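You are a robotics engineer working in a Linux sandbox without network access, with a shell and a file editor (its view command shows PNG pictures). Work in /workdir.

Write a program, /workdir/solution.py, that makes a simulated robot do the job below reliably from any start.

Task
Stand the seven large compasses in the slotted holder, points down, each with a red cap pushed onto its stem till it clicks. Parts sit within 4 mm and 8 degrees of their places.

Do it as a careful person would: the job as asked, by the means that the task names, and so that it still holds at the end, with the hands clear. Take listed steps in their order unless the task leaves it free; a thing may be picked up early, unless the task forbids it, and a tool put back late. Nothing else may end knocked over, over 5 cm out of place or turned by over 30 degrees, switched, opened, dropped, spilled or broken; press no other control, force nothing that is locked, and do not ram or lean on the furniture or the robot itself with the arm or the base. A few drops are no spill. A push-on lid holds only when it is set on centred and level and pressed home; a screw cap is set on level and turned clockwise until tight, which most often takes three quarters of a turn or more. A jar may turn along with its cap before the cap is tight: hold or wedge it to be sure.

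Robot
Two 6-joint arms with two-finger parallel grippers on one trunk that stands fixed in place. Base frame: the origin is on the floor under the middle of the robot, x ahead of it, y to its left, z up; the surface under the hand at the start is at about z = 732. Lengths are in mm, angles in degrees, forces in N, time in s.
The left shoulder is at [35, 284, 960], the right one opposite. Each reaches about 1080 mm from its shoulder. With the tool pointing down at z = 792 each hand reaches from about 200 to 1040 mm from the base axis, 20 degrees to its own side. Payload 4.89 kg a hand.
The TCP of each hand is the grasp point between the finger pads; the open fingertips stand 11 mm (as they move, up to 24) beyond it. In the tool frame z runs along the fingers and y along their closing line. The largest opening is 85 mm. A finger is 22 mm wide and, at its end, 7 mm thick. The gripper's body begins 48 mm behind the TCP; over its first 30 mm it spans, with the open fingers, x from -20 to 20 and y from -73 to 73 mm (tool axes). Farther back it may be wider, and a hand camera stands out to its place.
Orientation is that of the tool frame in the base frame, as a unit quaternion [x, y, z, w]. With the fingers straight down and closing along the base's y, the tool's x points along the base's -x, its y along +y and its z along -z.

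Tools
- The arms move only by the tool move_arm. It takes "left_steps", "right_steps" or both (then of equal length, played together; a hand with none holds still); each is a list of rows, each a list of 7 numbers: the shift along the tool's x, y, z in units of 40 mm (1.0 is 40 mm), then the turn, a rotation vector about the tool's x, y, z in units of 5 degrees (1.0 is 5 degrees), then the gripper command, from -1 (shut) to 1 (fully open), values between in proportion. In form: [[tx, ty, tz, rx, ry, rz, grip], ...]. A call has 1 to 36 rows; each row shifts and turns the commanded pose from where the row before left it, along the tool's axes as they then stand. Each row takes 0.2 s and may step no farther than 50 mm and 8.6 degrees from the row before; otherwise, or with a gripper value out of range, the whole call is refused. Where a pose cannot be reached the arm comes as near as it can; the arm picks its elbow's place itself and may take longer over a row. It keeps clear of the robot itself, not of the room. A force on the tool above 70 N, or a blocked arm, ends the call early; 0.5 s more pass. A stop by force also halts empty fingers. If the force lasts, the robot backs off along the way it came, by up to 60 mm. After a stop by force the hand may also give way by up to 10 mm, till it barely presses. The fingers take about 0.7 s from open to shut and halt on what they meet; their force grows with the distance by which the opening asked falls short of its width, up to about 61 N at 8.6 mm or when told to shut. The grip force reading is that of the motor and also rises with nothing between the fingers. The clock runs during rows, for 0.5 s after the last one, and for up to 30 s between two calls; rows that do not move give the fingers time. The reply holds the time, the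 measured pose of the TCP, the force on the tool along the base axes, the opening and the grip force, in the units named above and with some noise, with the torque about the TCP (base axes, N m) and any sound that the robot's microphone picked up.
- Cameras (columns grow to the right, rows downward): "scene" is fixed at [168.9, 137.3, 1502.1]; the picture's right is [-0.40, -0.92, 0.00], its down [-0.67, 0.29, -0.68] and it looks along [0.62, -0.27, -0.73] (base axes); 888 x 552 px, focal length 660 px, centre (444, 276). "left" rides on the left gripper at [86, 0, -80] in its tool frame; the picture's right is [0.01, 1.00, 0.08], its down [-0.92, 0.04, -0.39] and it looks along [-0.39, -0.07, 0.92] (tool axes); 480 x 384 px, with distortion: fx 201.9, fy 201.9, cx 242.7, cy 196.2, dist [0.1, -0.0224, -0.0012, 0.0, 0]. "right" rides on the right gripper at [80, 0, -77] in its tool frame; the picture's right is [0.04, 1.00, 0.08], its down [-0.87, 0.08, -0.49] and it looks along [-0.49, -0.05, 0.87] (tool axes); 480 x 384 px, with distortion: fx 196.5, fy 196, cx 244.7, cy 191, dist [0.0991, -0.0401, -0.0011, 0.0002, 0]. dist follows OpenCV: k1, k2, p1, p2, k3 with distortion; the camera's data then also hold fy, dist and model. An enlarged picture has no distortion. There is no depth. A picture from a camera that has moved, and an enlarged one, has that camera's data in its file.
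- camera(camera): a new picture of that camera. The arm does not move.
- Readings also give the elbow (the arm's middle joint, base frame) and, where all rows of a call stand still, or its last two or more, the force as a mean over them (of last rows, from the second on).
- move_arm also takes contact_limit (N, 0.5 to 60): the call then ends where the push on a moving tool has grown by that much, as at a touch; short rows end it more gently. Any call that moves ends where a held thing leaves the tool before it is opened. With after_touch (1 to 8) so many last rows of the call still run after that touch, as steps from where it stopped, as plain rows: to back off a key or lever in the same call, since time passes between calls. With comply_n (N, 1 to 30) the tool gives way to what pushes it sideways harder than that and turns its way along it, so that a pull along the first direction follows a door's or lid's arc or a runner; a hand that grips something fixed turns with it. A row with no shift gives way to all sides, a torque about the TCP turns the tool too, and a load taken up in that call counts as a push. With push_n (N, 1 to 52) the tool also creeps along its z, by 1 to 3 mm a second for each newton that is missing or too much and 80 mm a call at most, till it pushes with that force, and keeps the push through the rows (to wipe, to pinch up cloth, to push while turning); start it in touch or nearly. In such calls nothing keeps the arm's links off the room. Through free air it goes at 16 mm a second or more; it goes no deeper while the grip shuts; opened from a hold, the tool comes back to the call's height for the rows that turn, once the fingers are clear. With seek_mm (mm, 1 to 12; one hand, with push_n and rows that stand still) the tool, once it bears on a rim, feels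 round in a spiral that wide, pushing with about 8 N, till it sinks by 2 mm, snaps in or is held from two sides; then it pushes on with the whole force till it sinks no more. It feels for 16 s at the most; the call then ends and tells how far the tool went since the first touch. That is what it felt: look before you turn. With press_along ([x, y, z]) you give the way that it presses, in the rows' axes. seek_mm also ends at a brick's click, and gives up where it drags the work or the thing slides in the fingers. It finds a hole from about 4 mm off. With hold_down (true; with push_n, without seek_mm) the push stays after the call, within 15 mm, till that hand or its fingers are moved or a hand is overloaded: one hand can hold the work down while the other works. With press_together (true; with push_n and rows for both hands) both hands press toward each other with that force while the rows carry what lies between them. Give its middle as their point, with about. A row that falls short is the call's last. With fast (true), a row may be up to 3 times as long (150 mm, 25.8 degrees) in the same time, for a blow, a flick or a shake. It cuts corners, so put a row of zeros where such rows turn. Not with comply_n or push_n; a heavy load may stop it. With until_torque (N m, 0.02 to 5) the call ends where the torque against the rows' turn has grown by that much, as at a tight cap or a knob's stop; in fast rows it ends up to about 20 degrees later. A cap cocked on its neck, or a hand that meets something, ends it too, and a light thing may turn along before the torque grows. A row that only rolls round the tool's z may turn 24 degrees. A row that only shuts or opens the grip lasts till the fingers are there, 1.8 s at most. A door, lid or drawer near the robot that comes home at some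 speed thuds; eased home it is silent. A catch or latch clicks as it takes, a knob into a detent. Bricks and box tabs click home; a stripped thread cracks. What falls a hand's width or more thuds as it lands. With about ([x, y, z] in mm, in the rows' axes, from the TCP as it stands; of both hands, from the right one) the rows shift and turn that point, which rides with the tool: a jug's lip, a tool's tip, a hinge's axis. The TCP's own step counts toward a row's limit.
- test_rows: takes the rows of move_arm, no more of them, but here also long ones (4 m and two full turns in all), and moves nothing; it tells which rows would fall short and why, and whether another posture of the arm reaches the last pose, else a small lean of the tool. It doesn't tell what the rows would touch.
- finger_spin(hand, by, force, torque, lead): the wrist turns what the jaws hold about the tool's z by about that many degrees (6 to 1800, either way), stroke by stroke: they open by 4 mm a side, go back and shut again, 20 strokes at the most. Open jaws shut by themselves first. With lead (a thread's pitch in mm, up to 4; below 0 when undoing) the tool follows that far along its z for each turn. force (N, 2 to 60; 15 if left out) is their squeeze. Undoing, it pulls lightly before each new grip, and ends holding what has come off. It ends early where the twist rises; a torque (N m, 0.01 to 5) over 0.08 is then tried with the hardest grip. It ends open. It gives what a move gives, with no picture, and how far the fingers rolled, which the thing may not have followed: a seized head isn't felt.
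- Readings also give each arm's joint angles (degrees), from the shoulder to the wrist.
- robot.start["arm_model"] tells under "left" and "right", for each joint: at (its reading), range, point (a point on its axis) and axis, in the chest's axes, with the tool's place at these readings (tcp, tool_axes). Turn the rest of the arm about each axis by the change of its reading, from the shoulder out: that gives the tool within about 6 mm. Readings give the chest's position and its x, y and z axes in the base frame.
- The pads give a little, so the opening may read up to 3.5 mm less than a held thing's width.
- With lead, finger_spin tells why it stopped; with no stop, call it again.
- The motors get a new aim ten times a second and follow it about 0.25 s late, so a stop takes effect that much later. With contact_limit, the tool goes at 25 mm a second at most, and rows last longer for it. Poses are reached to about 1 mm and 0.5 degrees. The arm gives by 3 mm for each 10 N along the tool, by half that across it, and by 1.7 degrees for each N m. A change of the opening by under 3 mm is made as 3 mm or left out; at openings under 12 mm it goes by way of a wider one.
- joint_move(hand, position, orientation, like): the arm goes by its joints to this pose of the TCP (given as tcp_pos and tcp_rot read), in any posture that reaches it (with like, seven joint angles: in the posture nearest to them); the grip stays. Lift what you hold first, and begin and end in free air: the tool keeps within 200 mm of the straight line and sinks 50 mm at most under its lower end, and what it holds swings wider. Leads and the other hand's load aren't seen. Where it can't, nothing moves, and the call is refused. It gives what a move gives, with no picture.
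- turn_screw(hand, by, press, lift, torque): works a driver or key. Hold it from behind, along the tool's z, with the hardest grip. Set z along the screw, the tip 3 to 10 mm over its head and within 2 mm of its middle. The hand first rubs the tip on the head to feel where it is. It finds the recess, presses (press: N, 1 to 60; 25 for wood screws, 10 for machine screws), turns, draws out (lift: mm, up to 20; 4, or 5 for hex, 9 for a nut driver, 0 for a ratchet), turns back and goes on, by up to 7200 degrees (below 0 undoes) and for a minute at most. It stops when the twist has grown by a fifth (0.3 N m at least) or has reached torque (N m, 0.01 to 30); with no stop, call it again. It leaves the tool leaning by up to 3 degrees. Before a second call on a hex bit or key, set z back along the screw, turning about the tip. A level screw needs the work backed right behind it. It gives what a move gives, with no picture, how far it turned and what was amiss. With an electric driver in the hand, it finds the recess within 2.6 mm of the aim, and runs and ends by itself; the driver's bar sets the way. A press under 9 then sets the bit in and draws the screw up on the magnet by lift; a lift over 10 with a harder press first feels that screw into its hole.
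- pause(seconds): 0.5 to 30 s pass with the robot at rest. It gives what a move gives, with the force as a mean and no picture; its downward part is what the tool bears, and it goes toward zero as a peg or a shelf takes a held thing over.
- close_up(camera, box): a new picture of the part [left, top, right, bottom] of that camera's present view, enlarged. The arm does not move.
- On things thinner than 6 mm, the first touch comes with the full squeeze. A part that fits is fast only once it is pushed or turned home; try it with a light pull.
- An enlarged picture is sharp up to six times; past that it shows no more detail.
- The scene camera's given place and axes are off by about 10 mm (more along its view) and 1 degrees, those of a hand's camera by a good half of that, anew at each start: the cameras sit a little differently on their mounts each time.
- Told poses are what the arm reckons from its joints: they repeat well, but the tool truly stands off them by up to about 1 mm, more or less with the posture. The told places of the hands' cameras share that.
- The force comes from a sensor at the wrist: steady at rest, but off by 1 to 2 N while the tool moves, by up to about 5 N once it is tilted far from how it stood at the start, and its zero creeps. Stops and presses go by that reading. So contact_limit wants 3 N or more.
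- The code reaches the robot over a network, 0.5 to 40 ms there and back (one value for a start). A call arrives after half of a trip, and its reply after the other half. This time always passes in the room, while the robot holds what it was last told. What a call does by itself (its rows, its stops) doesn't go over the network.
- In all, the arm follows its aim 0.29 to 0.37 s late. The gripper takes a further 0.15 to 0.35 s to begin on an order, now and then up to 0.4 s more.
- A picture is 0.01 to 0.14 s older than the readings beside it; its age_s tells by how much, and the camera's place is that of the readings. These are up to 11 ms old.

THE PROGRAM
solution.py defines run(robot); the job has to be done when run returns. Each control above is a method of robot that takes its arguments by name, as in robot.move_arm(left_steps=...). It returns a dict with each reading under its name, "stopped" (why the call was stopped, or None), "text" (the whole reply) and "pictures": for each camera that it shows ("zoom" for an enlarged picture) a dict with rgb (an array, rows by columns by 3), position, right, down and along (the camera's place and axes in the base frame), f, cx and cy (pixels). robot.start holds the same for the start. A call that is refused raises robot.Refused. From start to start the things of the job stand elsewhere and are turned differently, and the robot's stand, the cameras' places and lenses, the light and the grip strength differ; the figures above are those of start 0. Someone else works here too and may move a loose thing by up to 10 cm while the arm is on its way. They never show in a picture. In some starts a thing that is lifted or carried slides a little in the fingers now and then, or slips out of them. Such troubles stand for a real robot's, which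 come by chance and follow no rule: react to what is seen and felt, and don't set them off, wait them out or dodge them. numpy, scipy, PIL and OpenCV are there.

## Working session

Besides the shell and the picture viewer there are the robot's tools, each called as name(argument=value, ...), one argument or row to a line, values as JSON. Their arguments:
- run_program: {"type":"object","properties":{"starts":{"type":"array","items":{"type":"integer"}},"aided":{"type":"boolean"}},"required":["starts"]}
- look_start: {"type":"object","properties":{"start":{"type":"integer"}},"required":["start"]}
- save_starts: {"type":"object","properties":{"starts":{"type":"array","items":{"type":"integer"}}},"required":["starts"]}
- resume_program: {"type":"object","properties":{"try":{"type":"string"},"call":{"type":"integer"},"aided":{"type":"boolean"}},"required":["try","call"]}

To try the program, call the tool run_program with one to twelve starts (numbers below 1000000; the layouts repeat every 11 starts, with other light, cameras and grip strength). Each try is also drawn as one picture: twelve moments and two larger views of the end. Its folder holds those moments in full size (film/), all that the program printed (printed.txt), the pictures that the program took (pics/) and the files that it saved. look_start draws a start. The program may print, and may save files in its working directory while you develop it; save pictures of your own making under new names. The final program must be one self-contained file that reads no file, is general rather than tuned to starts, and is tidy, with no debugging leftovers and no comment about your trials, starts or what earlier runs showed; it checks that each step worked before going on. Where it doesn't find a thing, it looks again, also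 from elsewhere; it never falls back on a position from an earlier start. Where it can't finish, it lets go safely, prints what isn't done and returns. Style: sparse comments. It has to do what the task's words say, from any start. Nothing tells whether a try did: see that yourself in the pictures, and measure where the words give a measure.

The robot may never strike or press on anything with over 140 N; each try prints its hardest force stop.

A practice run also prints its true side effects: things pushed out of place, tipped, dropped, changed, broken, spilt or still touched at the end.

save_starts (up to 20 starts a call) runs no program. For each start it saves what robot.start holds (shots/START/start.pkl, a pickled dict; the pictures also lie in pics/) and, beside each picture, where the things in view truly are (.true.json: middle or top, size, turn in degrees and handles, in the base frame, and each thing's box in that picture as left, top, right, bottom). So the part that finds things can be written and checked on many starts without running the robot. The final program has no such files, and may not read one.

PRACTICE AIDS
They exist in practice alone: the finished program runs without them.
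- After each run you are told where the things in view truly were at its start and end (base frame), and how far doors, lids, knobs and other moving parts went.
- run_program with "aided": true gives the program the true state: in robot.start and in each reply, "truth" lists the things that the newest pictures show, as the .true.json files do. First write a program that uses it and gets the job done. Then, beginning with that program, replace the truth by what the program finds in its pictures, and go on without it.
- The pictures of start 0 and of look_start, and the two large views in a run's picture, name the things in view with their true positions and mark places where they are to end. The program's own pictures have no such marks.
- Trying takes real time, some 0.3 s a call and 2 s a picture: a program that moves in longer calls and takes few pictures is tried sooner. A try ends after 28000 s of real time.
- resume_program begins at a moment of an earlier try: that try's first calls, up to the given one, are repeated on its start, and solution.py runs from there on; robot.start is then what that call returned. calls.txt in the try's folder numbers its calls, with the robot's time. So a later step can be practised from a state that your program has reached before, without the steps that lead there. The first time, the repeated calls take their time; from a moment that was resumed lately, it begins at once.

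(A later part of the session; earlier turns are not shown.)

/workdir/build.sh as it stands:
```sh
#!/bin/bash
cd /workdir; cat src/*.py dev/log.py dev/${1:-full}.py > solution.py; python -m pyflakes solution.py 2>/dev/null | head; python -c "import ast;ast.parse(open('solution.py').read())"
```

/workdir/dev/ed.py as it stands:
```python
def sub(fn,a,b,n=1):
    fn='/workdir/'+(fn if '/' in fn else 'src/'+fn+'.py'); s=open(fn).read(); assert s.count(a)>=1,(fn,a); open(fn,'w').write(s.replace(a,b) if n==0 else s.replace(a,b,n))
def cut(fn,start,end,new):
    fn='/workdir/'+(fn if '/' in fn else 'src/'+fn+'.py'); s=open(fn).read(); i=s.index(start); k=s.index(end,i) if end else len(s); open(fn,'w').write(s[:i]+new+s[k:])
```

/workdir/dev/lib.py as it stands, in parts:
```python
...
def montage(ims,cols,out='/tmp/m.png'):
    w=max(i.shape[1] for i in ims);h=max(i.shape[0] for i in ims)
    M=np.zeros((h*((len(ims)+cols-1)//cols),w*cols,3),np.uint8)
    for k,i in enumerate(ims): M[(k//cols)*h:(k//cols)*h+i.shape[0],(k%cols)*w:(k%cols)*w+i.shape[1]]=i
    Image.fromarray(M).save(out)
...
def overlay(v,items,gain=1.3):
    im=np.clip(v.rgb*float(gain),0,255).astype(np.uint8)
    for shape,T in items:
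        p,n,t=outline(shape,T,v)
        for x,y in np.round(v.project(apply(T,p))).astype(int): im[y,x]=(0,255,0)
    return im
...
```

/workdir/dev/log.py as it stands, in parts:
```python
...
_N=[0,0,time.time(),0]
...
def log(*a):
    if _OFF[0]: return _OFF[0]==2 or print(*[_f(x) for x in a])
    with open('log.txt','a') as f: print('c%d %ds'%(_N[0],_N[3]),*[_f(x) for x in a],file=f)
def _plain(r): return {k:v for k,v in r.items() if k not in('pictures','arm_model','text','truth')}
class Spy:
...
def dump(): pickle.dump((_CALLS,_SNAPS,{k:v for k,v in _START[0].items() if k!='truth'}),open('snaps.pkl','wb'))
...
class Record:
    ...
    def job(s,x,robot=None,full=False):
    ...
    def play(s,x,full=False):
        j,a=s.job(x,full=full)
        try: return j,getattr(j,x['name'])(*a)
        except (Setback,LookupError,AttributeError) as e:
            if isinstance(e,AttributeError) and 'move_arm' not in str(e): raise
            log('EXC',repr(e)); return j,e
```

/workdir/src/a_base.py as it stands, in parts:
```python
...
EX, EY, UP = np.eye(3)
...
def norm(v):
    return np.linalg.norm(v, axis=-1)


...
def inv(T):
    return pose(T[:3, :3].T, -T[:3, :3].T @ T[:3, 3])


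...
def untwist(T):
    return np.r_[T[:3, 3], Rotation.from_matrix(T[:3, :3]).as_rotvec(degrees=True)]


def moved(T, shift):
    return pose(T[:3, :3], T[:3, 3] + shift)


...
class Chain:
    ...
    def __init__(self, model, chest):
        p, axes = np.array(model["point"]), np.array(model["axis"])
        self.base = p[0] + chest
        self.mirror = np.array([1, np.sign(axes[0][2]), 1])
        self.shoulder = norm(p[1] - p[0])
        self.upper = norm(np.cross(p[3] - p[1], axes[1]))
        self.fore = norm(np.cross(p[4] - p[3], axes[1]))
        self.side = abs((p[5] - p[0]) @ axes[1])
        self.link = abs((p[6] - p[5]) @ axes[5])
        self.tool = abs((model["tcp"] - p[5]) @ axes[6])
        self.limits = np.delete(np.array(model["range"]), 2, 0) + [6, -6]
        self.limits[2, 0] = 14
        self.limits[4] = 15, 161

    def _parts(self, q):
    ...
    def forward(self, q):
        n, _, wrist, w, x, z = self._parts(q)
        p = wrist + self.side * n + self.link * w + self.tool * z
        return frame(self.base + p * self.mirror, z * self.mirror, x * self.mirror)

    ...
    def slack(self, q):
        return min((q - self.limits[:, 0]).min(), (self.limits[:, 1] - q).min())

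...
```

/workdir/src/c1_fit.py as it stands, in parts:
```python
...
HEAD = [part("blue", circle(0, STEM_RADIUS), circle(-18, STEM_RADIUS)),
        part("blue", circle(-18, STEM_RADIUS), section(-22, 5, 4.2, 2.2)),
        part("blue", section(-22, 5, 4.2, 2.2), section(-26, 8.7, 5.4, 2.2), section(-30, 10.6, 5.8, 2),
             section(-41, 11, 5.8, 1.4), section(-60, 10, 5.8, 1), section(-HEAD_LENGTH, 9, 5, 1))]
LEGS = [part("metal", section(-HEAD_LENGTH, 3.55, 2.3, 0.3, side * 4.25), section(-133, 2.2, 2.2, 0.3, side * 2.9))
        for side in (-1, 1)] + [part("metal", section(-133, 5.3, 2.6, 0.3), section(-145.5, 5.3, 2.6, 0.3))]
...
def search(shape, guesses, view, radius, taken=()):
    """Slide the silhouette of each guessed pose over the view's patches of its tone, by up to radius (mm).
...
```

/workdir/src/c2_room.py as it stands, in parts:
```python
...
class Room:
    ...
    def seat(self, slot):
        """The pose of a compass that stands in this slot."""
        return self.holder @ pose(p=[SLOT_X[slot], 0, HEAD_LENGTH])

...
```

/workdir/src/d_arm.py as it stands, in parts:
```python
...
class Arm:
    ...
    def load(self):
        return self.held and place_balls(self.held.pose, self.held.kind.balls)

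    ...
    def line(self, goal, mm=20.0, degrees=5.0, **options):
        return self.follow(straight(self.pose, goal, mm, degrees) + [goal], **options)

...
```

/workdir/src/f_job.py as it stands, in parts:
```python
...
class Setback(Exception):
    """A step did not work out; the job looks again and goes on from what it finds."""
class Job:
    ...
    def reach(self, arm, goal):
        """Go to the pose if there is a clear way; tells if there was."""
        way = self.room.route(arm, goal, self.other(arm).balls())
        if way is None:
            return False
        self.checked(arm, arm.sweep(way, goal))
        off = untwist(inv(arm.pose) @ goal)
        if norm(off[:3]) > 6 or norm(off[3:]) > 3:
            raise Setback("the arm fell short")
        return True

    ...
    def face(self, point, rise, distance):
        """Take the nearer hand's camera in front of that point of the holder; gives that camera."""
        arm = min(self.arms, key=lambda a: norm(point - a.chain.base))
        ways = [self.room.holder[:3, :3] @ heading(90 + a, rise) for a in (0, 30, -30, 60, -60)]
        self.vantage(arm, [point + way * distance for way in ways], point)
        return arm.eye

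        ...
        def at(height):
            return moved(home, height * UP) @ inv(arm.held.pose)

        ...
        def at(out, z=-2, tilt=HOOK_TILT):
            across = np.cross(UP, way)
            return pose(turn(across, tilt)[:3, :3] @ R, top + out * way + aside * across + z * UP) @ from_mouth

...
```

```bash
cd /workdir && cat > /tmp/a.py <<'E'
exec(open('/workdir/dev/lib.py').read())
R=Record('024_start15')
x=R.at(140,'refresh'); j,res=R.play(x)
t=j.things[x['args'][0][1]]
print(t.pose, j.room.table)
montage([cv2.resize(overlay(v,[(HEAD+LEGS,t.pose)]),None,fx=552/v.rgb.shape[0],fy=552/v.rgb.shape[0]) for v in t.views],2)
for n in (141,153,160,167): print(n,R.calls[n][2]['right_joint angles'],R.calls[n][2]['left_joint angles'],R.calls[n][2]['right_tcp_pos'])
x=R.at(158,'inspect'); j,a=R.job(x)
arm=j.arms[0]
def sweep(way,goal):
    print(np.array(way)); print(goal); raise SystemExit
for a in j.arms: a.sweep=sweep
j.face(j.room.seat(5)[:3,3],25,280)
E
python /tmp/a.py; grep -i compass runs/024_start15/printed.txt | head -3; ls runs/024_start15; python - <<'E'
import json
d=json.load(open('/workdir/shots/15/pics/000_scene.true.json'))
for t in d if isinstance(d,list) else d['things']:
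    if 'compass' in t['name']: print(t)
E
```

```text
  settle compass [1025 -215 752] [0.03 -1.00 -0.05] [0.85 0.64]
[[   1.      0.04    0.03 1025.3 ]
 [   0.03   -0.05   -1.   -215.05]
 [  -0.04    1.     -0.05  752.22]
 [   0.      0.      0.      1.  ]] 739.0439032475966
141 [3.7, 69.9, 0.0, 35.3, 125.2, 91.1, -87.3] [-2.6, -17.3, 0.0, 107.5, 89.9, 89.9, -2.9] [1004.2, -229.8, 810.4]
153 [26.5, 44.8, 0.0, 54.1, 87.5, 125.5, 45.7] [-2.3, -17.4, 0.0, 107.6, 90.3, 90.3, -2.1] [730.6, -93.1, 988.1]
160 [26.5, 44.8, 0.0, 54.1, 87.5, 125.5, 45.7] [-2.3, -17.4, 0.0, 107.6, 90.3, 90.3, -2.1] [730.6, -93.1, 988.1]
167 [26.7, 44.6, 0.0, 54.6, 87.8, 125.5, 45.5] [-2.8, -17.6, 0.0, 107.8, 90.3, 89.6, -2.6] [728.3, -91.3, 986.8]
[[ 26.5   44.8   54.1   87.5  125.5   45.7 ]
 [ 24.65  55.33  41.41 109.98 149.61  78.94]]
[[  -0.2     0.86    0.47  876.75]
 [   0.45    0.5    -0.74 -127.51]
 [  -0.87    0.06   -0.49 1059.38]
 [   0.      0.      0.      1.  ]]
calls.txt
film
film.png
k0089.jpg
k0114.jpg
k0137.jpg
k0154.jpg
k0156.jpg
k0158.jpg
k0160.jpg
k0168.jpg
k0170.jpg
k0172.jpg
k0174.jpg
k0182.jpg
k0184.jpg
k0186.jpg
k0188.jpg
k0196.jpg
k0198.jpg
k0200.jpg
k0202.jpg
k0210.jpg
k0212.jpg
k0214.jpg
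k0216.jpg
k0224.jpg
k0226.jpg
k0228.jpg
k0230.jpg
k0238.jpg
k0240.jpg
k0242.jpg
k0244.jpg
k0252.jpg
k0254.jpg
k0256.jpg
k0258.jpg
log.txt
pics
printed.txt
snaps.pkl
solution.py
{'name': 'large compass', 'centre': [1023.0, -137.0, 756.0], 'size': [22.0, 12.0, 155.0], 'yaw': -178.0, 'tilt': 93, 'foot_top_z': [747.0, 766.0], 'box': [240, 180, 325, 223]}
{'name': 'large compass', 'centre': [987.0, -117.0, 759.0], 'size': [22.0, 12.0, 155.0], 'yaw': -2.0, 'tilt': 90, 'foot_top_z': [753.0, 765.0], 'box': [239, 197, 327, 244]}
{'name': 'large compass', 'centre': [951.0, -124.0, 759.0], 'size': [22.0, 12.0, 155.0], 'yaw': 171.0, 'tilt': 90, 'foot_top_z': [753.0, 765.0], 'box': [250, 213, 346, 251]}
{'name': 'large compass', 'centre': [901.0, -115.0, 759.0], 'size': [22.0, 12.0, 155.0], 'yaw': 179.0, 'tilt': 90, 'foot_top_z': [753.0, 765.0], 'box': [265, 230, 356, 280]}
{'name': 'large compass', 'centre': [851.0, -123.0, 759.0], 'size': [22.0, 12.0, 155.0], 'yaw': 5.0, 'tilt': 90, 'foot_top_z': [753.0, 765.0], 'box': [292, 245, 375, 305]}
{'name': 'large compass', 'centre': [815.0, -114.0, 759.0], 'size': [22.0, 12.0, 155.0], 'yaw': 180.0, 'tilt': 90, 'foot_top_z': [753.0, 765.0], 'box': [294, 266, 387, 321]}
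{'name': 'large compass', 'centre': [768.0, -91.0, 759.0], 'size': [22.0, 12.0, 155.0], 'yaw': -178.0, 'tilt': 90, 'foot_top_z': [753.0, 765.0], 'box': [298, 293, 392, 354]}
```

View /tmp/m.png

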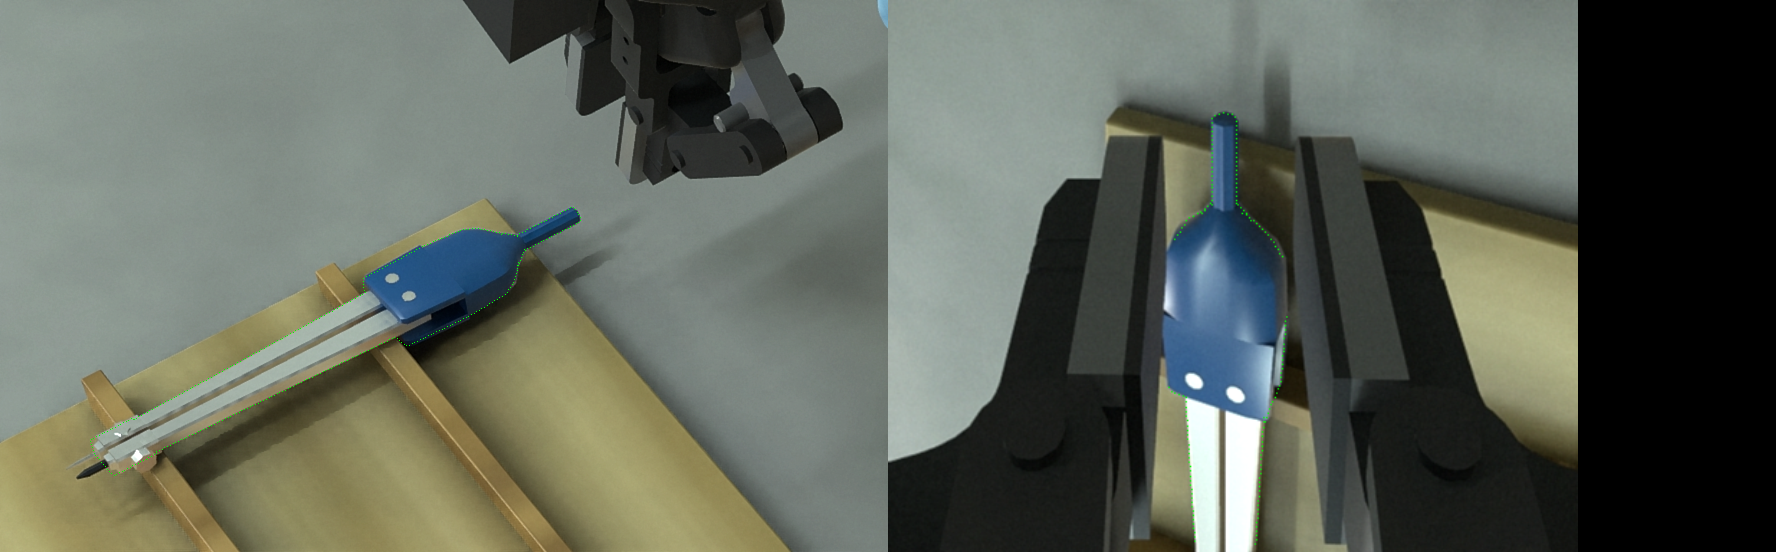

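```bash
cd /workdir && sed -n 1,75p src/c1_fit.py; cat dev/exp7.py; cat > dev/exp8.py <<'E'
def run(robot):
    R=Record('024_start15')
    x=R.at(158,'inspect')
    spy=Spy(robot); now=dict(spy.now)
    j,a=R.job(x,spy)
    j.arms[0].readings.update(now)
    arm=j.arms[0]
    play=arm._play
    def p(steps,**o):
        rows = [[float(x) for x in (*(v[:3] / 40), *(v[3:] / 5), 1)] for v in steps]
        print(robot.test_rows(right_steps=rows))
        r=play(steps,**o); print(r['text']); return r
    arm._play=p
    try: j.face(j.room.seat(5)[:3,3],25,280)
    except Setback as e: print(e)
E
./build.sh exp8
```

```text
# ---------------------------------------------------------------- shapes and their poses in pictures

def circle(z, radius, n=24):
    a = np.arange(n) * 2 * np.pi / n
    return np.c_[radius * np.cos(a), radius * np.sin(a), np.full(n, z)]


def section(z, a, b, cut=0.0, x=0.0):
    """The corners of a rectangle of half sides a and b with bevelled edges."""
    return np.array([(x + i * u, j * v, z) for i in (-1, 1) for j in (-1, 1) for u, v in ((a, b - cut), (a - cut, b))])


def part(tone, *sections):
    return tone, np.vstack(sections)


# A shape is a list of convex parts. A compass has its origin at the top of the stem and its points
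# toward -z; a cap has its origin in the middle and its mouth toward -z.
HEAD = [part("blue", circle(0, STEM_RADIUS), circle(-18, STEM_RADIUS)),
        part("blue", circle(-18, STEM_RADIUS), section(-22, 5, 4.2, 2.2)),
        part("blue", section(-22, 5, 4.2, 2.2), section(-26, 8.7, 5.4, 2.2), section(-30, 10.6, 5.8, 2),
             section(-41, 11, 5.8, 1.4), section(-60, 10, 5.8, 1), section(-HEAD_LENGTH, 9, 5, 1))]
LEGS = [part("metal", section(-HEAD_LENGTH, 3.55, 2.3, 0.3, side * 4.25), section(-133, 2.2, 2.2, 0.3, side * 2.9))
        for side in (-1, 1)] + [part("metal", section(-133, 5.3, 2.6, 0.3), section(-145.5, 5.3, 2.6, 0.3))]
CAP = [part("red", *(circle(end * (CAP_LENGTH / 2 - down), CAP_RADIUS - inward)
                     for end in (-1, 1) for down, inward in ((0.15, 0.55), (0.65, 0.05))))]
SLOT_X = (np.arange(COUNT) - (COUNT - 1) / 2) * PITCH
SLOTS = [part("dark", section(0, 9, 3.6, x=x)) for x in SLOT_X]


class Boxes:
    """Boxes, each given as a pose and its low and high corners."""

    def __init__(self, boxes):
        self.R = np.reshape([T[:3, :3] for T, _, _ in boxes], (-1, 3, 3))
        self.middle = np.reshape([apply(T, np.add(lo, hi) / 2) for T, lo, hi in boxes], (-1, 1, 3))
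        self.half = np.reshape([np.abs(np.subtract(hi, lo)) / 2 for _, lo, hi in boxes], (-1, 1, 3))

    def distance(self, balls):
        """The gap between each box and the nearest of the spheres."""
        d = np.abs((balls[:, :3] - self.middle) @ self.R) - self.half
        return (norm(np.maximum(d, 0)) + np.minimum(d.max(-1), 0) - balls[:, 3]).min(1)

    def hide(self, eye, points):
        a, b = (eye - self.middle) @ self.R, (points - self.middle) @ self.R
        d = np.where(np.abs(b - a) < 1e-9, 1e-9, b - a)
        t0, t1 = (-self.half - a) / d, (self.half - a) / d
        enter, leave = np.minimum(t0, t1).max(-1), np.maximum(t0, t1).min(-1)
        return np.any((enter < leave) & (enter < 1) & (leave > 0), 0)


def hull(pixels):
    return cv2.convexHull(np.float32(pixels), returnPoints=False).ravel()


def outline(shape, T, view):
    """Visible points of the shape's outline (in its own frame), their outward normals in the picture, their tones."""
    points, normals, owners, polygons = [], [], [], []
    for k, (_, corners) in enumerate(shape):
        uv = view.project(apply(T, corners))
        ring = hull(uv)
        ring = np.r_[ring, ring[0]]
        side = np.diff(uv[ring], axis=0)
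        out = unit(side)[:, ::-1] * [1, -1]
        run = np.r_[0, np.cumsum(norm(side))]
        at = np.linspace(0, run[-1], int(np.clip(run[-1] / 3, 4, 200)), endpoint=False)
        points.append(np.column_stack([np.interp(at, run, c) for c in corners[ring].T]))
        normals.append(out[np.minimum(np.searchsorted(run, at, "right"), len(out)) - 1])
        owners.append(np.full(len(at), k))
        polygons.append((out, np.sum(out * uv[ring[:-1]], 1)))
    points, normals, owners = np.vstack(points), np.vstack(normals), np.concatenate(owners)
    world = apply(T, points)
    uv = view.project(world)
def run(robot):
    rec=Record('021_start0'); x=rec.at(423,'sight_cap'); now=_plain(robot.start)
    job,(arm,slot)=rec.job(x,Spy(robot)); job.arms[0].readings.update(now)
    top=job.room.seat(slot)[:3,3]; H=job.room.holder
    try:
      for n,(sg,e0,d) in enumerate([(-1,1.6,0),(1,1.6,0),(-1,2.5,0),(-1,.5,0),(1,1.6,1),(-1,1.6,-1),(1,3.2,0),(-1,1.6,1.6)]):
        job.sight_cap(arm,slot); hold=arm.held.pose
        mouth=lambda: apply(arm.pose@hold,-10.5*UP)
        u=sg*H[:3,1]; v=np.cross(UP,u); B=np.array([u,v,UP])
        R0=upright(arm.pose@hold)[:3,:3]
        def at(e,z,th): return pose(turn(v,th)[:3,:3]@R0,top+e*u+z*UP+d*v*th/14)@pose(p=[0,0,10.5])@inv(hold)
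        def play(keys):
            P=keys[:1]+through(keys,1,1.5)+keys[-1:]
            arm._play([untwist(inv(a)@b) for a,b in zip(P,P[1:])])
        arm.line(at(e0,2,14),4,4); f0=arm.force; log('TRY',sg,e0,d,B@(mouth()-top))
        play([arm.pose,at(e0,-2,14)]); log('   down',B@(mouth()-top),B@(arm.force-f0)); last=e0
        for e in (-3,-5,-6.5,-8,-9.5,-11,-12.5,-14):
            play([at(last,-2,14),at(e,-2,14)]); last=e; F=B@(arm.force-f0); log('   drag',e,B@(mouth()-top),F)
            if F[0]>9: break
        keep(job.close_ups([top-10*UP,top+14*UP],10,[arm.eye,job.arms[1].eye],top-25*UP),[])
        play([at(last,-2,14),at(last+3,-3,5)]); log('   mid',B@(mouth()-top),B@(arm.force-f0))
        play([at(last+3,-3,5),at(0,-4,0)]); log('   END',B@(mouth()-top),B@(arm.force-f0))
        arm.shift(9*UP,3); arm.line(at(0,10,0),4)
    except Exception: log(traceback.format_exc())
    log('real',time.time()-_N[2])
```

resume_program(
  try="024_start15",
  call=160,
)

```text
start 15: the program ran to its end; ended at 261 s after 2 calls; force stops 0; side effects: none; picture: runs/025_start15/film.png
truly, at the start (base frame, mm): large compass middle [1023.0, -137.0, 756.0], turned -178.0 degrees; large compass middle [987.0, -117.0, 759.0], turned -2.0 degrees; large compass middle [951.0, -124.0, 759.0], turned 171.0 degrees; large compass middle [901.0, -115.0, 759.0], turned 179.0 degrees; large compass middle [851.0, -123.0, 759.0], turned 5.0 degrees; large compass middle [815.0, -114.0, 759.0], turned 180.0 degrees; large compass middle [768.0, -91.0, 759.0], turned -178.0 degrees; red cap middle [675.0, -36.0, 743.0], turned -171.0 degrees; red cap middle [613.0, -58.0, 743.0], turned 50.0 degrees; red cap middle [694.0, -91.0, 743.0], turned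 1.0 degrees; red cap middle [527.0, -51.0, 743.0], turned 50.0 degrees; red cap middle [629.0, -257.0, 747.0], turned 122.0 degrees; red cap middle [530.0, -95.0, 743.0], turned 114.0 degrees; red cap middle [523.0, -344.0, 743.0], turned 127.0 degrees; peg board middle [513.0, -153.0, 744.0], turned -178.0 degrees; leaflet middle [770.0, -456.0, 863.0], turned 179.0 degrees
truly, at the end (base frame, mm): large compass middle [1023.0, -137.0, 756.0], turned -178.0 degrees; large compass middle [733.0, -291.0, 829.0], turned -1.0 degrees; large compass middle [599.0, -292.0, 829.0], turned 179.0 degrees; large compass middle [642.0, -291.0, 829.0], turned -180.0 degrees; large compass middle [851.0, -123.0, 759.0], turned 5.0 degrees; large compass middle [815.0, -114.0, 759.0], turned 180.0 degrees; large compass middle [768.0, -91.0, 759.0], turned -178.0 degrees; red cap middle [675.0, -36.0, 743.0], turned -171.0 degrees; red cap middle [613.0, -58.0, 743.0], turned 50.0 degrees; red cap middle [694.0, -91.0, 743.0], turned 1.0 degrees; red cap middle [527.0, -51.0, 743.0], turned 50.0 degrees; red cap middle [629.0, -257.0, 747.0], turned 122.0 degrees; red cap middle [530.0, -95.0, 743.0], turned 114.0 degrees; red cap middle [523.0, -344.0, 743.0], turned 127.0 degrees; pencil leg middle [852.0, -95.0, 759.0], turned to 0.0 degrees (shut 0.0, open 60.0); pencil leg middle [810.0, -87.0, 759.0], turned to 0.0 degrees (shut 0.0, open 60.0)
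truly, parts that move: pencil leg turns from 0 (shut) to 60 (open) degrees: 0 at the start, 0 to 0 on the way, 0 at the end; pencil leg turns from 0 (shut) to 60 (open) degrees: 0 at the start, 0 to 0 on the way, 0 at the end; pencil leg turns from 0 (shut) to 60 (open) degrees: 0 at the start, 0 to 0 on the way, 0 at the end; pencil leg turns from 0 (shut) to 60 (open) degrees: 0 at the start, 0 to 0 on the way, 0 at the end; pencil leg turns from 0 (shut) to 60 (open) degrees: -0 at the start, -0 to -0 on the way, -0 at the end; pencil leg turns from 0 (shut) to 60 (open) degrees: 0 at the start, 0 to 0 on the way, 0 at the end; pencil leg turns from 0 (shut) to 60 (open) degrees: -0 at the start, -0 to -0 on the way, -0 at the end; pencil leg turns from 0 (shut) to 60 (open) degrees: 0 at the start, 0 to 0 on the way, 0 at the end
{'stopped': None, 'text': "right hand would fall short: row 9 (row 9: the arm would meet the robot's body; short by 7.0 mm and 3.0 degrees; no clear posture reaches the last pose from here; it does with the tool turned by [11.0, 0.0, 10.0] degrees about the base axes)", 'right hand would fall short': "row 9 (row 9: the arm would meet the robot's body; short by 7.0 mm and 3.0 degrees; no clear posture reaches the last pose from here; it does with the tool turned by [11.0, 0.0, 10.0] degrees about the base axes)", 'pictures': {}}
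time_s: 260.8
left_tcp_pos: [430.4, 302.1, 1122.1]
left_tcp_rot: [-0.002, 1.0, 0.003, 0.001]
left_wrist_force: [0.0, 0.2, 0.1]
left_torque: [-0.01, -0.03, 0.02]
left_grip_width: 85.2
left_finger_force: 0.1
left_joint angles: [-2.3, -17.4, 0.0, 107.6, 90.3, 90.3, -2.1]
left_elbow: [-67.1, 407.8, 1366.0]
right_tcp_pos: [870.5, -124.9, 1052.9]
right_tcp_rot: [0.426, 0.761, -0.236, 0.428]
right_wrist_force: [-2.4, 1.8, 2.3]
right_torque: [0.12, -0.04, 0.05]
right_grip_width: 85.2
right_finger_force: 0.1
right_joint angles: [24.7, 54.6, 0.0, 42.2, 108.5, 147.8, 76.7]
right_elbow: [371.9, -269.0, 1206.0]
right hand out of reach, approached as far as the arm can: row 9 (row 9: the arm would meet the robot's body; short by 7.0 mm and 3.0 degrees)
right joints allow a turn about the tool's z of: [100.0, 0.0]
chest position: [-0.0, 0.0, 959.9]
chest axes: [[1.0, 0.0, 0.0], [0.0, 1.0, 0.0], [0.0, 0.0, 1.0]]
the arm fell short
```

```bash
cd /workdir && cat > dev/exp9.py <<'E'
import re
def run(robot):
    j=Job(robot); k=int(round(abs(robot.start['chest position'][1])*0))
    out=[]
    for arm in j.arms:
        q0=np.array([-25,25,70,90,90,0.])
        arm.line(moved(arm.pose,150*UP),30)
        arm.sweep([arm.joints,q0],arm.chain.forward(q0))
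    for arm in j.arms:
      for q4 in (-10,30,70,110,150,190):
        for q6 in range(-165,166,15):
            for q5s in (np.arange(120,171,2.5),np.arange(55,4,-2.5)):
                qs=[np.r_[q0[:3],q4,90,0],np.r_[q0[:3],q4,90,q6]]+[np.r_[q0[:3],q4,q5,q6] for q5 in q5s]
                P=[arm.pose]+[arm.chain.forward(q) for q in qs]
                rows=[[float(x) for x in (*(v[:3]/40),*(v[3:]/5),1)] for v in [untwist(inv(a)@b) for a,b in zip(P,P[1:])]]
                try: t=robot.test_rows(**{arm.name+'_steps':rows})['text']
                except robot.Refused as e: t='REFUSED '+str(e)
                m=re.search(r'row (\d+):',t) if 'short' in t else None
                out.append((arm.name,q4,q6,q5s[0],qs[int(m.group(1))-1] if m else None,t))
        pickle.dump(out,open('probe.pkl','wb'))
    print(time.time()-_N[2])
E
./build.sh exp9
```

```text
(no output)
```

resume_program(
  try="024_start15",
  call=1,
)

```text
start 15: the program crashed; ended at 1 s after 0 calls; force stops 0; side effects: none; picture: runs/026_start15/film.png
truly, at the start (base frame, mm): large compass middle [1023.0, -137.0, 756.0], turned -178.0 degrees; large compass middle [987.0, -117.0, 759.0], turned -2.0 degrees; large compass middle [951.0, -124.0, 759.0], turned 171.0 degrees; large compass middle [901.0, -115.0, 759.0], turned 179.0 degrees; large compass middle [851.0, -123.0, 759.0], turned 5.0 degrees; large compass middle [815.0, -114.0, 759.0], turned 180.0 degrees; large compass middle [768.0, -91.0, 759.0], turned -178.0 degrees; red cap middle [675.0, -36.0, 743.0], turned -171.0 degrees; red cap middle [613.0, -58.0, 743.0], turned 50.0 degrees; red cap middle [694.0, -91.0, 743.0], turned 1.0 degrees; red cap middle [527.0, -51.0, 743.0], turned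 50.0 degrees; red cap middle [629.0, -257.0, 747.0], turned 122.0 degrees; red cap middle [530.0, -95.0, 743.0], turned 114.0 degrees; red cap middle [523.0, -344.0, 743.0], turned 127.0 degrees; peg board middle [513.0, -153.0, 744.0], turned -178.0 degrees; leaflet middle [770.0, -456.0, 863.0], turned 179.0 degrees
truly, at the end (base frame, mm): large compass middle [1023.0, -137.0, 756.0], turned -178.0 degrees; large compass middle [987.0, -117.0, 759.0], turned -2.0 degrees; large compass middle [951.0, -124.0, 759.0], turned 171.0 degrees; large compass middle [901.0, -115.0, 759.0], turned 179.0 degrees; large compass middle [851.0, -123.0, 759.0], turned 5.0 degrees; large compass middle [815.0, -114.0, 759.0], turned 180.0 degrees; large compass middle [768.0, -91.0, 759.0], turned -178.0 degrees; red cap middle [675.0, -36.0, 743.0], turned -171.0 degrees; red cap middle [613.0, -58.0, 743.0], turned 50.0 degrees; red cap middle [694.0, -91.0, 743.0], turned 1.0 degrees; red cap middle [527.0, -51.0, 743.0], turned 50.0 degrees; red cap middle [629.0, -257.0, 747.0], turned 122.0 degrees; red cap middle [530.0, -95.0, 743.0], turned 114.0 degrees; red cap middle [523.0, -344.0, 743.0], turned 127.0 degrees; peg board middle [513.0, -153.0, 744.0], turned -178.0 degrees
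Traceback (most recent call last):
  File "solution.py", line 2112, in run
    j=Job(robot); k=int(round(abs(robot.start['chest position'][1])*0))
  File "solution.py", line 1353, in __init__
    self.arms = [Arm(robot, name, readings) for name in ("right", "left")]
                 ~~~^^^^^^^^^^^^^^^^^^^^^^^
  File "solution.py", line 941, in __init__
    self.eye = Eye(robot, name, self)
               ~~~^^^^^^^^^^^^^^^^^^^
  File "solution.py", line 907, in __init__
    self.first = View(self, robot.start["pictures"][name])
                            ~~~~~~~~~~~~~~~~~~~~~~~^^^^^^
KeyError: 'right'
```

```bash
cd /workdir && python - <<'E'
exec(open('dev/ed.py').read())
sub('dev/exp9.py',"    j=Job(robot); k=int(round(abs(robot.start['chest position'][1])*0))\n","    now=_plain(robot.start); spy=Spy(robot); spy.start=Record('024_start15').start; j=Job(spy); j.arms[0].readings.update(now)\n")
E
./build.sh exp9
```

```text
(no output)
```

resume_program(
  try="024_start15",
  call=1,
)

```text
start 15: the program ran to its end; ended at 15 s after 556 calls; force stops 0; side effects: none; picture: runs/027_start15/film.png
truly, at the start (base frame, mm): large compass middle [1023.0, -137.0, 756.0], turned -178.0 degrees; large compass middle [987.0, -117.0, 759.0], turned -2.0 degrees; large compass middle [951.0, -124.0, 759.0], turned 171.0 degrees; large compass middle [901.0, -115.0, 759.0], turned 179.0 degrees; large compass middle [851.0, -123.0, 759.0], turned 5.0 degrees; large compass middle [815.0, -114.0, 759.0], turned 180.0 degrees; large compass middle [768.0, -91.0, 759.0], turned -178.0 degrees; red cap middle [675.0, -36.0, 743.0], turned -171.0 degrees; red cap middle [613.0, -58.0, 743.0], turned 50.0 degrees; red cap middle [694.0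, -91.0, 743.0], turned 1.0 degrees; red cap middle [527.0, -51.0, 743.0], turned 50.0 degrees; red cap middle [629.0, -257.0, 747.0], turned 122.0 degrees; red cap middle [530.0, -95.0, 743.0], turned 114.0 degrees; red cap middle [523.0, -344.0, 743.0], turned 127.0 degrees; peg board middle [513.0, -153.0, 744.0], turned -178.0 degrees; leaflet middle [770.0, -456.0, 863.0], turned 179.0 degrees
truly, at the end (base frame, mm): large compass middle [1023.0, -137.0, 756.0], turned -178.0 degrees; large compass middle [987.0, -117.0, 759.0], turned -2.0 degrees; large compass middle [951.0, -124.0, 759.0], turned 171.0 degrees; large compass middle [901.0, -115.0, 759.0], turned 179.0 degrees; large compass middle [851.0, -123.0, 759.0], turned 5.0 degrees; large compass middle [815.0, -114.0, 759.0], turned 180.0 degrees; large compass middle [768.0, -91.0, 759.0], turned -178.0 degrees; red cap middle [675.0, -36.0, 743.0], turned -171.0 degrees; red cap middle [613.0, -58.0, 743.0], turned 50.0 degrees; red cap middle [694.0, -91.0, 743.0], turned 1.0 degrees; red cap middle [527.0, -51.0, 743.0], turned 50.0 degrees; red cap middle [629.0, -257.0, 747.0], turned 122.0 degrees; red cap middle [530.0, -95.0, 743.0], turned 114.0 degrees; red cap middle [523.0, -344.0, 743.0], turned 127.0 degrees; leaflet middle [770.0, -456.0, 863.0], turned 179.0 degrees
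58.1383011341095
```

```bash
cd /workdir && python - <<'E'
import pickle,collections,re
out=pickle.load(open('runs/027_start15/probe.pkl','rb'))
print(collections.Counter(re.sub(r'[-\d.]+','',o[5].split(';')[0]).split('(')[-1] for o in out))
for name in('right','left'):
  for s in (120,55):
    print(name,s,' '.join('%4d'%q for q in range(-165,166,15)))
    for q4 in (-10,30,70,110,150,190):
        print('%9d'%q4,' '.join(('%4d'%o[4][4] if o[4] is not None else '   .' if 'REF' not in o[5] else '   R') for o in out if o[0]==name and o[1]==q4 and o[3]==s))
E
```

```text
Counter({'every row is in reach': 370, "row : the arm would meet the robot's body": 182})
right 120 -165 -150 -135 -120 -105  -90  -75  -60  -45  -30  -15    0   15   30   45   60   75   90  105  120  135  150  165
      -10  120  120  120  120  120  120  120  120  120  120  125    .  120  120  120  120  120  120  120  120  120  120  125
       30    .  160  152  147  147  150  157  165    .    .    .    .    .  160  150  147  150  150  157  165    .    .    .
       70    .  155  150  150  152  157  162  170    .    .    .    .    .  155  150  150  152  157  162  170    .    .    .
      110    .  152  147  147  150  152  160  167    .    .    .    .    .  150  147  147  150  152  160  167    .    .    .
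      150    .  155  147  147  147  152  160  167    .    .    .    .    .  155  147  147  147  152  160  167    .    .    .
      190    .  165  150  150  150  155  160  170    .    .    .    .    .  162  150  150  150  155  160  170    .    .    .
right 55 -165 -150 -135 -120 -105  -90  -75  -60  -45  -30  -15    0   15   30   45   60   75   90  105  120  135  150  165
      -10    .    .    .    .    .    .    .    .    .    .    .    .    .    .    .    .    .    .    .    .    .    .    .
       30    .    .    .    .    .    .    .    .    .    .    .    .    .    .    .    .    .    .    .    .    .    .    .
       70    .    .    .    .    .    .    .    .    .    .    .    .    .    .    .    .    .    .    .    .    .    .    .
      110    .    .    .    .    .    .    .    .    .    .    .    .    .    .    .    .    .    .    .    .    .    .    .
      150    .    .    .    .    .    .    .    .    .    .    .    .    .    .    .    .    .    .    .    .    .    .    .
      190    .    .    .    .    .    .    .    .    .    .    .    .    .    .    .    .    .    .    .    .    .    .    .
left 120 -165 -150 -135 -120 -105  -90  -75  -60  -45  -30  -15    0   15   30   45   60   75   90  105  120  135  150  165
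      -10  120  120  120  120  120  120  120  120  120  120  125    .  120  120  120  120  120  120  120  120  120  120  125
       30    .  160  150  147  147  150  157  167    .    .    .    .    .  160  150  147  147  150  157  167    .    .    .
       70    .  152  150  150  152  157  162    .    .    .    .    .    .  152  150  150  152  157  162    .    .    .    .
      110    .  150  147  147  150  152  160  167    .    .    .    .    .  150  147  147  150  152  160  167    .    .    .
      150    .  152  147  147  147  152  157  165    .    .    .    .    .  152  147  147  147  152  157  165    .    .    .
      190    .  165  150  150  150  152  160  167    .    .    .    .    .  162  150  150  150  152  160  167    .    .    .
left 55 -165 -150 -135 -120 -105  -90  -75  -60  -45  -30  -15    0   15   30   45   60   75   90  105  120  135  150  165
      -10    .    .    .    .    .    .    .    .    .    .    .    .    .    .    .    .    .    .    .    .    .    .    .
       30    .    .    .    .    .    .    .    .    .    .    .    .    .    .    .    .    .    .    .    .    .    .    .
       70    .    .    .    .    .    .    .    .    .    .    .    .    .    .    .    .    .    .    .    .    .    .    .
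      110    .    .    .    .    .    .    .    .    .    .    .    .    .    .    .    .    .    .    .    .    .    .    .
      150    .    .    .    .    .    .    .    .    .    .    .    .    .    .    .    .    .    .    .    .    .    .    .
      190    .    .    .    .    .    .    .    .    .    .    .    .    .    .    .    .    .    .    .    .    .    .    .
```

```bash
cd /workdir && python - <<'E'
exec(open('dev/ed.py').read())
sub('a_base',"        return min((q - self.limits[:, 0]).min(), (self.limits[:, 1] - q).min())","        bend = np.interp(q[5] % 180, (8, 24, 90, 122), (161, 144, 145, 161))  # bent farther, the flange meets the wrist\n        return min((q - self.limits[:, 0]).min(), (self.limits[:, 1] - q).min(), bend - q[4])")
sub('a_base',"        self.limits[2, 0] = 14\n        self.limits[4] = 15, 161\n","        self.limits[[2, 4], 0] = 14, 15\n")
sub('f_job','''        if norm(off[:3]) > 6 or norm(off[3:]) > 3:
            raise Setback("the arm fell short")
        return True''','''        return norm(off[:3]) < 6 and norm(off[3:]) < 3''')
sub('f_job','"""Go to the pose if there is a clear way; tells if there was."""','"""Go to the pose if there is a clear way; tells if the arm got there."""')
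E
grep -n -B42 -A6 "left the fingers" runs/024_start13/log.txt | cut -c1-200; grep -n -A3 "stock cap" runs/024_start13/log.txt | cut -c1-200 | tail -12
```

```text
235-c518 875s   inspect 3 [r l] [0.52 0.90] [0.30 0.89] [-2.13 -1.81 -2.68 1.11 -0.39 0.40]
236-c518 875s     cap [0.87 0.92] [0.97 0.92] [0.06 -0.05 -6.49 0.23 1.00 -0.00] True True True
237-c518 875s PLAN [699 -122 741] right [25 0 None] 3.30 3.99 slot 0
238-c524 890s   settle cap [700 -122 741] [-0.66 0.75 0.00] [0.99 0.95 1.00]
239-c526 896s take cap right [25 0 None] 20 depth 4.00 2.91 True [0.20 -1.40 0.90] [0.20 0.22 -0.00]
240-c527 897s   width 9.30 [0.00 -1.20 0.80]
241-c531 914s bring 2.64 2.64 128 233 [166 173 -0.18] [0.83 -0.36 -0.43]
242-c534 914s   stem [s r l] [0.70 0.84 0.82] [0.22 -0.31 3.04] [[0.18 0.08 -0.07] [1.15 0.31 1.37] [-0.81 0.71 0.98]]
243-c534 914s   held [s r l] [0.72 0.79 0.79] [1.00 1.00 0.90] [0.50 -0.87 1.23 -1.49 0.00 -0.00]
244-c534 914s   off [1.35 0.74 1.82] 1.36
245-c541 926s   drag [0.00 -1.00 -0.00] 0 -14.00 [0.07 9.36 -1.04] [-0.50 -9.70 2.90]
246-c542 930s   hook [0.65 0.08 -3.30] [-2.20 0.50 2.50]
247-c543 931s    press -3.30 [-2.90 0.90 9.80] 8.30
248-c544 932s    press -3.44 [-0.50 0.00 0.40] 8.30
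249-c545 933s    press -9.93 [-0.70 0.10 0.30] 8.30
250-c546 934s    press -13.23 [-0.40 -0.50 0.00] 8.30
251-c547 935s    press -16.33 [-0.50 0.30 4.50] 8.30
252-c548 937s    TEXT [heard: snap]
253-c548 937s    press -17.64 [0.30 -0.20 7.80] 8.30
254-c555 942s   inspect 0 [s r l] [0.75 0.79 0.83] [0.53 0.54 0.56] [0.42 -0.48 -1.23 -0.60 -0.28 7.23]
255-c555 942s     cap [0.95 0.95 0.94] [0.99 0.99 0.96] [-0.12 -0.57 -6.83 0.65 0.48 0.00] True True True
256-c555 942s PLAN [511 -252 741] left [12 0 None] 6.45 6.48 slot 4
257-c561 955s   settle cap [510 -252 741] [0.99 -0.14 -0.00] [1.00 1.00 0.95]
258-c563 960s take cap left [12 0 None] 20 depth 4.00 2.46 True [1.20 -0.40 0.30] [-1.38 0.42 -0.44]
259-c564 962s   width 8.30 [0.50 -0.10 3.00]
260-c568 976s bring 5.44 5.44 80 34 [-325 57.16 -0.91] [0.31 -0.93 -0.20]
261-c570 976s   stem [r l] [0.78 0.77] [-0.25 0.04 1.60] [[0.17 0.24 1.01] [0.91 0.37 2.61]]
262-c570 976s   held [r l] [0.57 0.79] [1.00 0.92] [1.40 0.22 1.90 4.66 -0.00 -0.00]
263-c570 976s   off [0.86 0.04 3.59] 4.45
264-c573 978s   stem [r l] [0.80 0.71] [-0.54 0.02 3.57] [[0.12 0.23 1.14] [0.96 0.27 2.68]]
265-c573 978s   held [r l] [0.56 0.82] [1.00 1.00] [-0.39 -0.21 0.03 0.25 -0.00 0.00]
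266-c573 978s   off [0.30 0.16 -0.18] 0.11
267-c581 991s   drag [0.00 -1.00 -0.00] 0 -15.50 [-0.28 13.03 -2.19] [0.70 -6.40 0.70]
268-c582 995s   hook [0.69 1.02 -3.12] [-0.10 1.80 3.30]
269-c583 996s    press -3.12 [-0.30 1.60 8.80] 8.30
270-c584 997s    press -3.13 [-1.00 1.90 14.10] 8.30
271-c585 998s    press -3.19 [-1.50 1.70 14.50] 9.00
272-c586 999s    press -5.51 [-0.90 1.50 14.70] 9.00
273-c587 1000s    press -8.63 [0.80 0.00 14.70] 9.00
274-c588 1001s    press -11.96 [1.00 0.00 14.80] 8.30
275-c589 1002s    press -15.12 [1.00 0.20 14.70] 8.30
276-c590 1004s    TEXT [heard: thud stopped in row 2 (left hand): the held thing left the tool; the commanded pose is now the measured one]
277:c590 1004s SETBACK the thing left the fingers [run w work w fit_one w cap_on hook press checked]
278-c598 1024s   inspect 0 [s r] [0.77 0.93] [0.48 0.93] [0.49 -0.16 -0.28 0.19 0.47 6.53]
279-c598 1024s     cap [0.96 0.96] [0.97 0.98] [-0.17 0.31 -7.23 -0.02 -0.34 0.00] True True True
280-c600 1024s   inspect 1 [s r] [0.85 0.93] [0.70 0.98] [-0.35 0.73 0.11 -1.35 -0.17 -0.44]
281-c600 1024s     cap [0.95 0.95] [0.99 1.00] [0.15 -1.11 -7.63 0.64 0.40 0.00] True True True
282-c603 1024s   inspect 2 [s r l] [0.82 0.90 0.90] [0.68 0.96 0.87] [-1.47 -0.61 -0.62 -0.86 -0.49 3.61]
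283-c603 1024s     cap [0.95 0.95 0.86] [0.97 1.00 1.00] [0.20 -0.92 -7.59 1.37 0.09 -0.00] True True True
413-c928 1510s SETBACK no cap is found that can be taken [run w work w fit_one]
414-c935 1523s   inspect 0 [s r] [0.77 0.93] [0.49 0.94] [0.48 -0.19 -0.18 0.15 0.47 6.43]
--
430:c974 1563s stock cap [[1067 -228 739]]
431-c977 1570s   settle cap [1067 -228 739] [-0.10 1.00 -0.00] [0.96 0.96]
432-c977 1570s SETBACK no cap is found that can be taken [run w work w fit_one]
433-c984 1584s   inspect 0 [s r] [0.77 0.93] [0.50 0.94] [0.46 -0.30 -0.29 0.15 0.55 6.37]
--
449:c1028 1632s stock cap [[1067 -228 740]]
450-c1031 1638s   settle cap [1067 -228 740] [-0.10 1.00 -0.00] [0.96 0.96]
451-c1031 1638s SETBACK no cap is found that can be taken [run w work w fit_one]
452-c1038 1652s   inspect 0 [s r] [0.77 0.93] [0.49 0.94] [0.41 -0.18 -0.38 0.09 0.52 6.49]
```

```bash
cd /workdir && cat > dev/press.py <<'E'
import re,glob,sys
for f in sorted(glob.glob(f'runs/{sys.argv[1]}_*/log.txt')):
    print(f); s=''
    for l in open(f):
        w=l.replace('[',' ').replace(']',' ').split()
        if len(w)<3: continue
        if w[2]=='take' and w[3]=='cap':
            if s: print(s)
            s=f'{w[0]} {w[4][0]} {w[5]},{w[6]} d{w[11]}'
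        if w[2]=='drag': s+=f' |D {w[7]} {w[9]} F{w[12]}'
        if w[2]=='hook': s+=f' H {w[5]}:{float(w[8]):.0f}'
        if w[2]=='press': s+=f' {float(w[6]):.0f}' if float(w[3])>-12 else f' {float(w[3]):.0f}:{float(w[6]):.0f}'
        if 'snap' in l: s+=' *'
    print(s)
E
python dev/press.py 024
```

```text
runs/024_start11/log.txt
c244 r 38,0 d3.30 |D -12.50 8.12 F-10.70 H -3.96:1 0 0 1 -13:1 -16:8 * -16:15
c280 r 38,0 d2.94 |D -9.50 6.24 F-9.70 H -0.13:11 |D -9.50 5.99 F-10.60 H -3.99:1 1 1 1 -13:1 -16:8 -16:13 * -16:19
c330 r 38,0 d2.70 |D -11.00 6.89 F-10.80 H -4.44:2 4 5 1 -13:2 -16:7 -16:13 -16:17 * -17:21
c365 l 38,0 d2.28 |D -11.00 7.38 F-9.10 H -4.57:0 0 1 0 -13:2 -16:7 -17:12 * -17:16
c402 l 38,0 d1.69 |D -11.00 7.82 F-10.80 H -3.64:0 1 0 0 -13:0 -16:5 -16:8 -16:14 -16:18 * -17:22
c441 r 38,12 d5.48 |D -11.00 6.99 F-10.00 H -4.51:0 3 -0 1 -14:1 -16:7 -16:14 * -17:17
c484 l -20,0 d2.31
c501 r 38,0 d1.78 |D -12.50 6.58 F-11.20 H -5.93:1 0 0 1 -14:2 -16:9 * -17:13
runs/024_start12/log.txt
c344 r 38,0 d3.14 |D -9.50 5.27 F-1.10 H -4.69:-0 1 0 1 -14:1 -16:5 -16:10 * -16:14
c378 r 38,0 d2.85 |D -12.50 7.50 F0.90 H -3.76:-0 -0 -0 0 -13:-1 -16:4 -16:7 -17:12 * -17:16
c417 r 38,0 d2.88 |D -9.50 6.77 F3.10 H -4.27:-0 0 0 0 -13:1 -15:5 -16:10 * -16:12
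c456 r 38,0 d3.14 |D -11.00 6.76 F0.60 H -4.35:-0 -0 0 0 -13:0 -16:4 -16:10 * -17:11
c491 r 38,0 d3.01 |D -11.00 7.80 F0.20 H -3.69:-0 -0 0 0 -13:0 -16:4 -16:6 * -16:10
c532 r 25,0 d2.93 |D -12.50 7.50 F1.20 H -4.56:3 6 11 14 18 23 28 * 14 -18:17 -18:22 -18:27 -18:30 -18:35 -18:39 -18:44 -18:47 -18:50 -18:52 -18:54 -18:53 -18:56 -0 0 0 0 -0 -0 -0 0 -14:2 -17:5 -17:10 -17:14 -17:17 -17:20 -17:28 -17:33 -17:37 -17:42 -17:45 -17:48 -17:51 -17:52 -17:54 -17:55
c625 r -20,0 d2.68
c642 l 38,0 d3.04 |D -11.00 6.37 F-1.30 H -3.71:-1 -1 -1 -1 -13:0 -15:3 -16:7 * -16:10
runs/024_start13/log.txt
c419 r 38,0 d2.71 |D -15.50 13.13 F-5.70 H -3.36:3 11 0 1 -14:0 -17:5 * -18:8
c453 l 38,0 d2.39 |D -15.50 12.85 F-8.40 H -4.01:1 5 10 -0 -13:1 -16:3 * -18:6
c489 l 38,0 d2.35 |D -15.50 12.86 F-9.40 H -4.01:-0 4 10 0 -14:0 -16:3 * -18:6
c526 r 25,0 d2.91 |D -14.00 9.36 F-9.70 H -3.30:2 10 0 0 -13:0 -16:4 * -18:8
c563 l 12,0 d2.46 |D -15.50 13.03 F-6.40 H -3.12:3 9 14 14 15 15 15 -15:15
c660 l 0,0 d2.64
c677 r 38,0 d1.33 |D -15.50 12.60 F-6.10 H -2.55:4 9 13 0 -13:0 -16:0 -18:4 * -19:8
c719 l -20,0 d1.33
c738 l 38,0 d1.94 |D -14.00 -1.62 F-0.50 H -3.67:-0 0 0 0 -13:0 -15:3 * -17:6
runs/024_start14/log.txt
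c252 l 38,0 d2.55 |D -15.50 16.66 F-0.30 H 3.24:1 1 5 8 13 |D -15.50 16.32 F-0.70 H 2.05:1 3 8 12 |D -15.50 15.94 F-0.90 H 2.98:0 1 6 9 |D -15.50 16.59 F-0.90 H 2.14:-0 2 6 11 |D -15.50 15.73 F-1.00 H 2.60:1 2 6 11 |D -15.50 16.25 F0.00 H 2.07:-0 1 6 10 |D -15.50 15.95 F-1.40 H 2.74:0 2 6 10 |D -15.50 16.31 F-1.40 H 2.14:1 1 5 10 |D -15.50 15.76 F0.30 H 1.94:0 3 7 11 |D -15.50 16.14 F-0.40 H 2.43:-0 2 7 10 |D -15.50 16.23 F-0.60 H 2.32:-0 2 5 10
c557 r 38,0 d2.50 |D -12.50 7.44 F-10.90 H -4.01:-0 0 0 0 -13:0 -16:6 -17:12 * -17:17
c594 r 38,0 d2.24 |D -11.00 7.26 F-10.90 H -4.51:0 0 0 0 -13:1 -16:8 * -16:13
c628 r 38,0 d2.60 |D -12.50 6.81 F-11.00 H -4.82:-0 -0 0 -0 -14:2 -16:7 * -16:12
c664 r 38,0 d2.07 |D -12.50 7.92 F-10.60 H -3.56:-0 -0 -0 0 -13:-1 -16:5 * -17:8
c699 r 38,0 d1.59 |D -11.00 6.43 F-10.10 H -4.15:4 2 2 2 -14:3 -16:9 * -17:13
c732 r 0,0 d3.57
c747 r 38,0 d2.21 |D -11.00 7.21 F-11.00 H -3.68:-0 0 0 0 -13:0 -16:6 -16:10 * -16:15
c787 r -20,0 d-1.29
c804 r 38,0 d2.46 |D -12.50 8.19 F-10.90 H -4.61:-0 1 0 0 -13:0 -16:6 -16:12 * -16:16
runs/024_start15/log.txt

runs/024_start16/log.txt
c533 r 38,0 d2.60 |D -11.00 7.44 F-10.30 H -4.69:0 0 2 1 -13:2 -16:8 -16:14 -16:20 -17:28 -17:34 -17:40 -17:47 -17:49 * -17:52
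c574 l 38,0 d2.46 |D -12.50 -2.43 F0.80 H -4.93:0 1 2 3 -13:2 -16:6 -16:11 -16:16 -16:21 -16:27 -16:31 -16:37 -16:41 -16:44 -16:47 -16:50 -17:52 * -17:52
c624 r 38,0 d2.69 |D -12.50 7.55 F-10.70 H -3.41:1 1 1 1 -13:1 -16:8 -16:13 -16:21 -16:28 -16:36 * -16:41
c666 r 38,0 d3.24 |D -11.00 6.12 F-11.20 H -3.82:1 1 1 2 -13:1 -16:8 -16:15 -16:21 -16:28 -16:33 -16:39 -17:46 * -17:49
c759 r 48,0 d2.78 |D -12.50 6.84 F-11.10 H -4.50:1 1 1 1 -14:2 -16:7 -16:14 -16:20 -16:24 -16:30 * -17:35
c800 r 0,0 d4.39
c816 r 38,0 d1.94 |D -12.50 7.96 F-11.00 H -4.22:0 0 1 0 -13:0 -16:6 -16:12 -16:16 -17:22 -17:29 -17:35 -17:41 * -17:45
c860 r -20,0 d3.02
c876 r 38,0 d2.47 |D -12.50 8.83 F-10.50 H -3.25:-0 0 0 1 -13:1 -15:5 -17:10 -17:17 -17:22 -17:28 -17:33 -17:39 * -17:41
```

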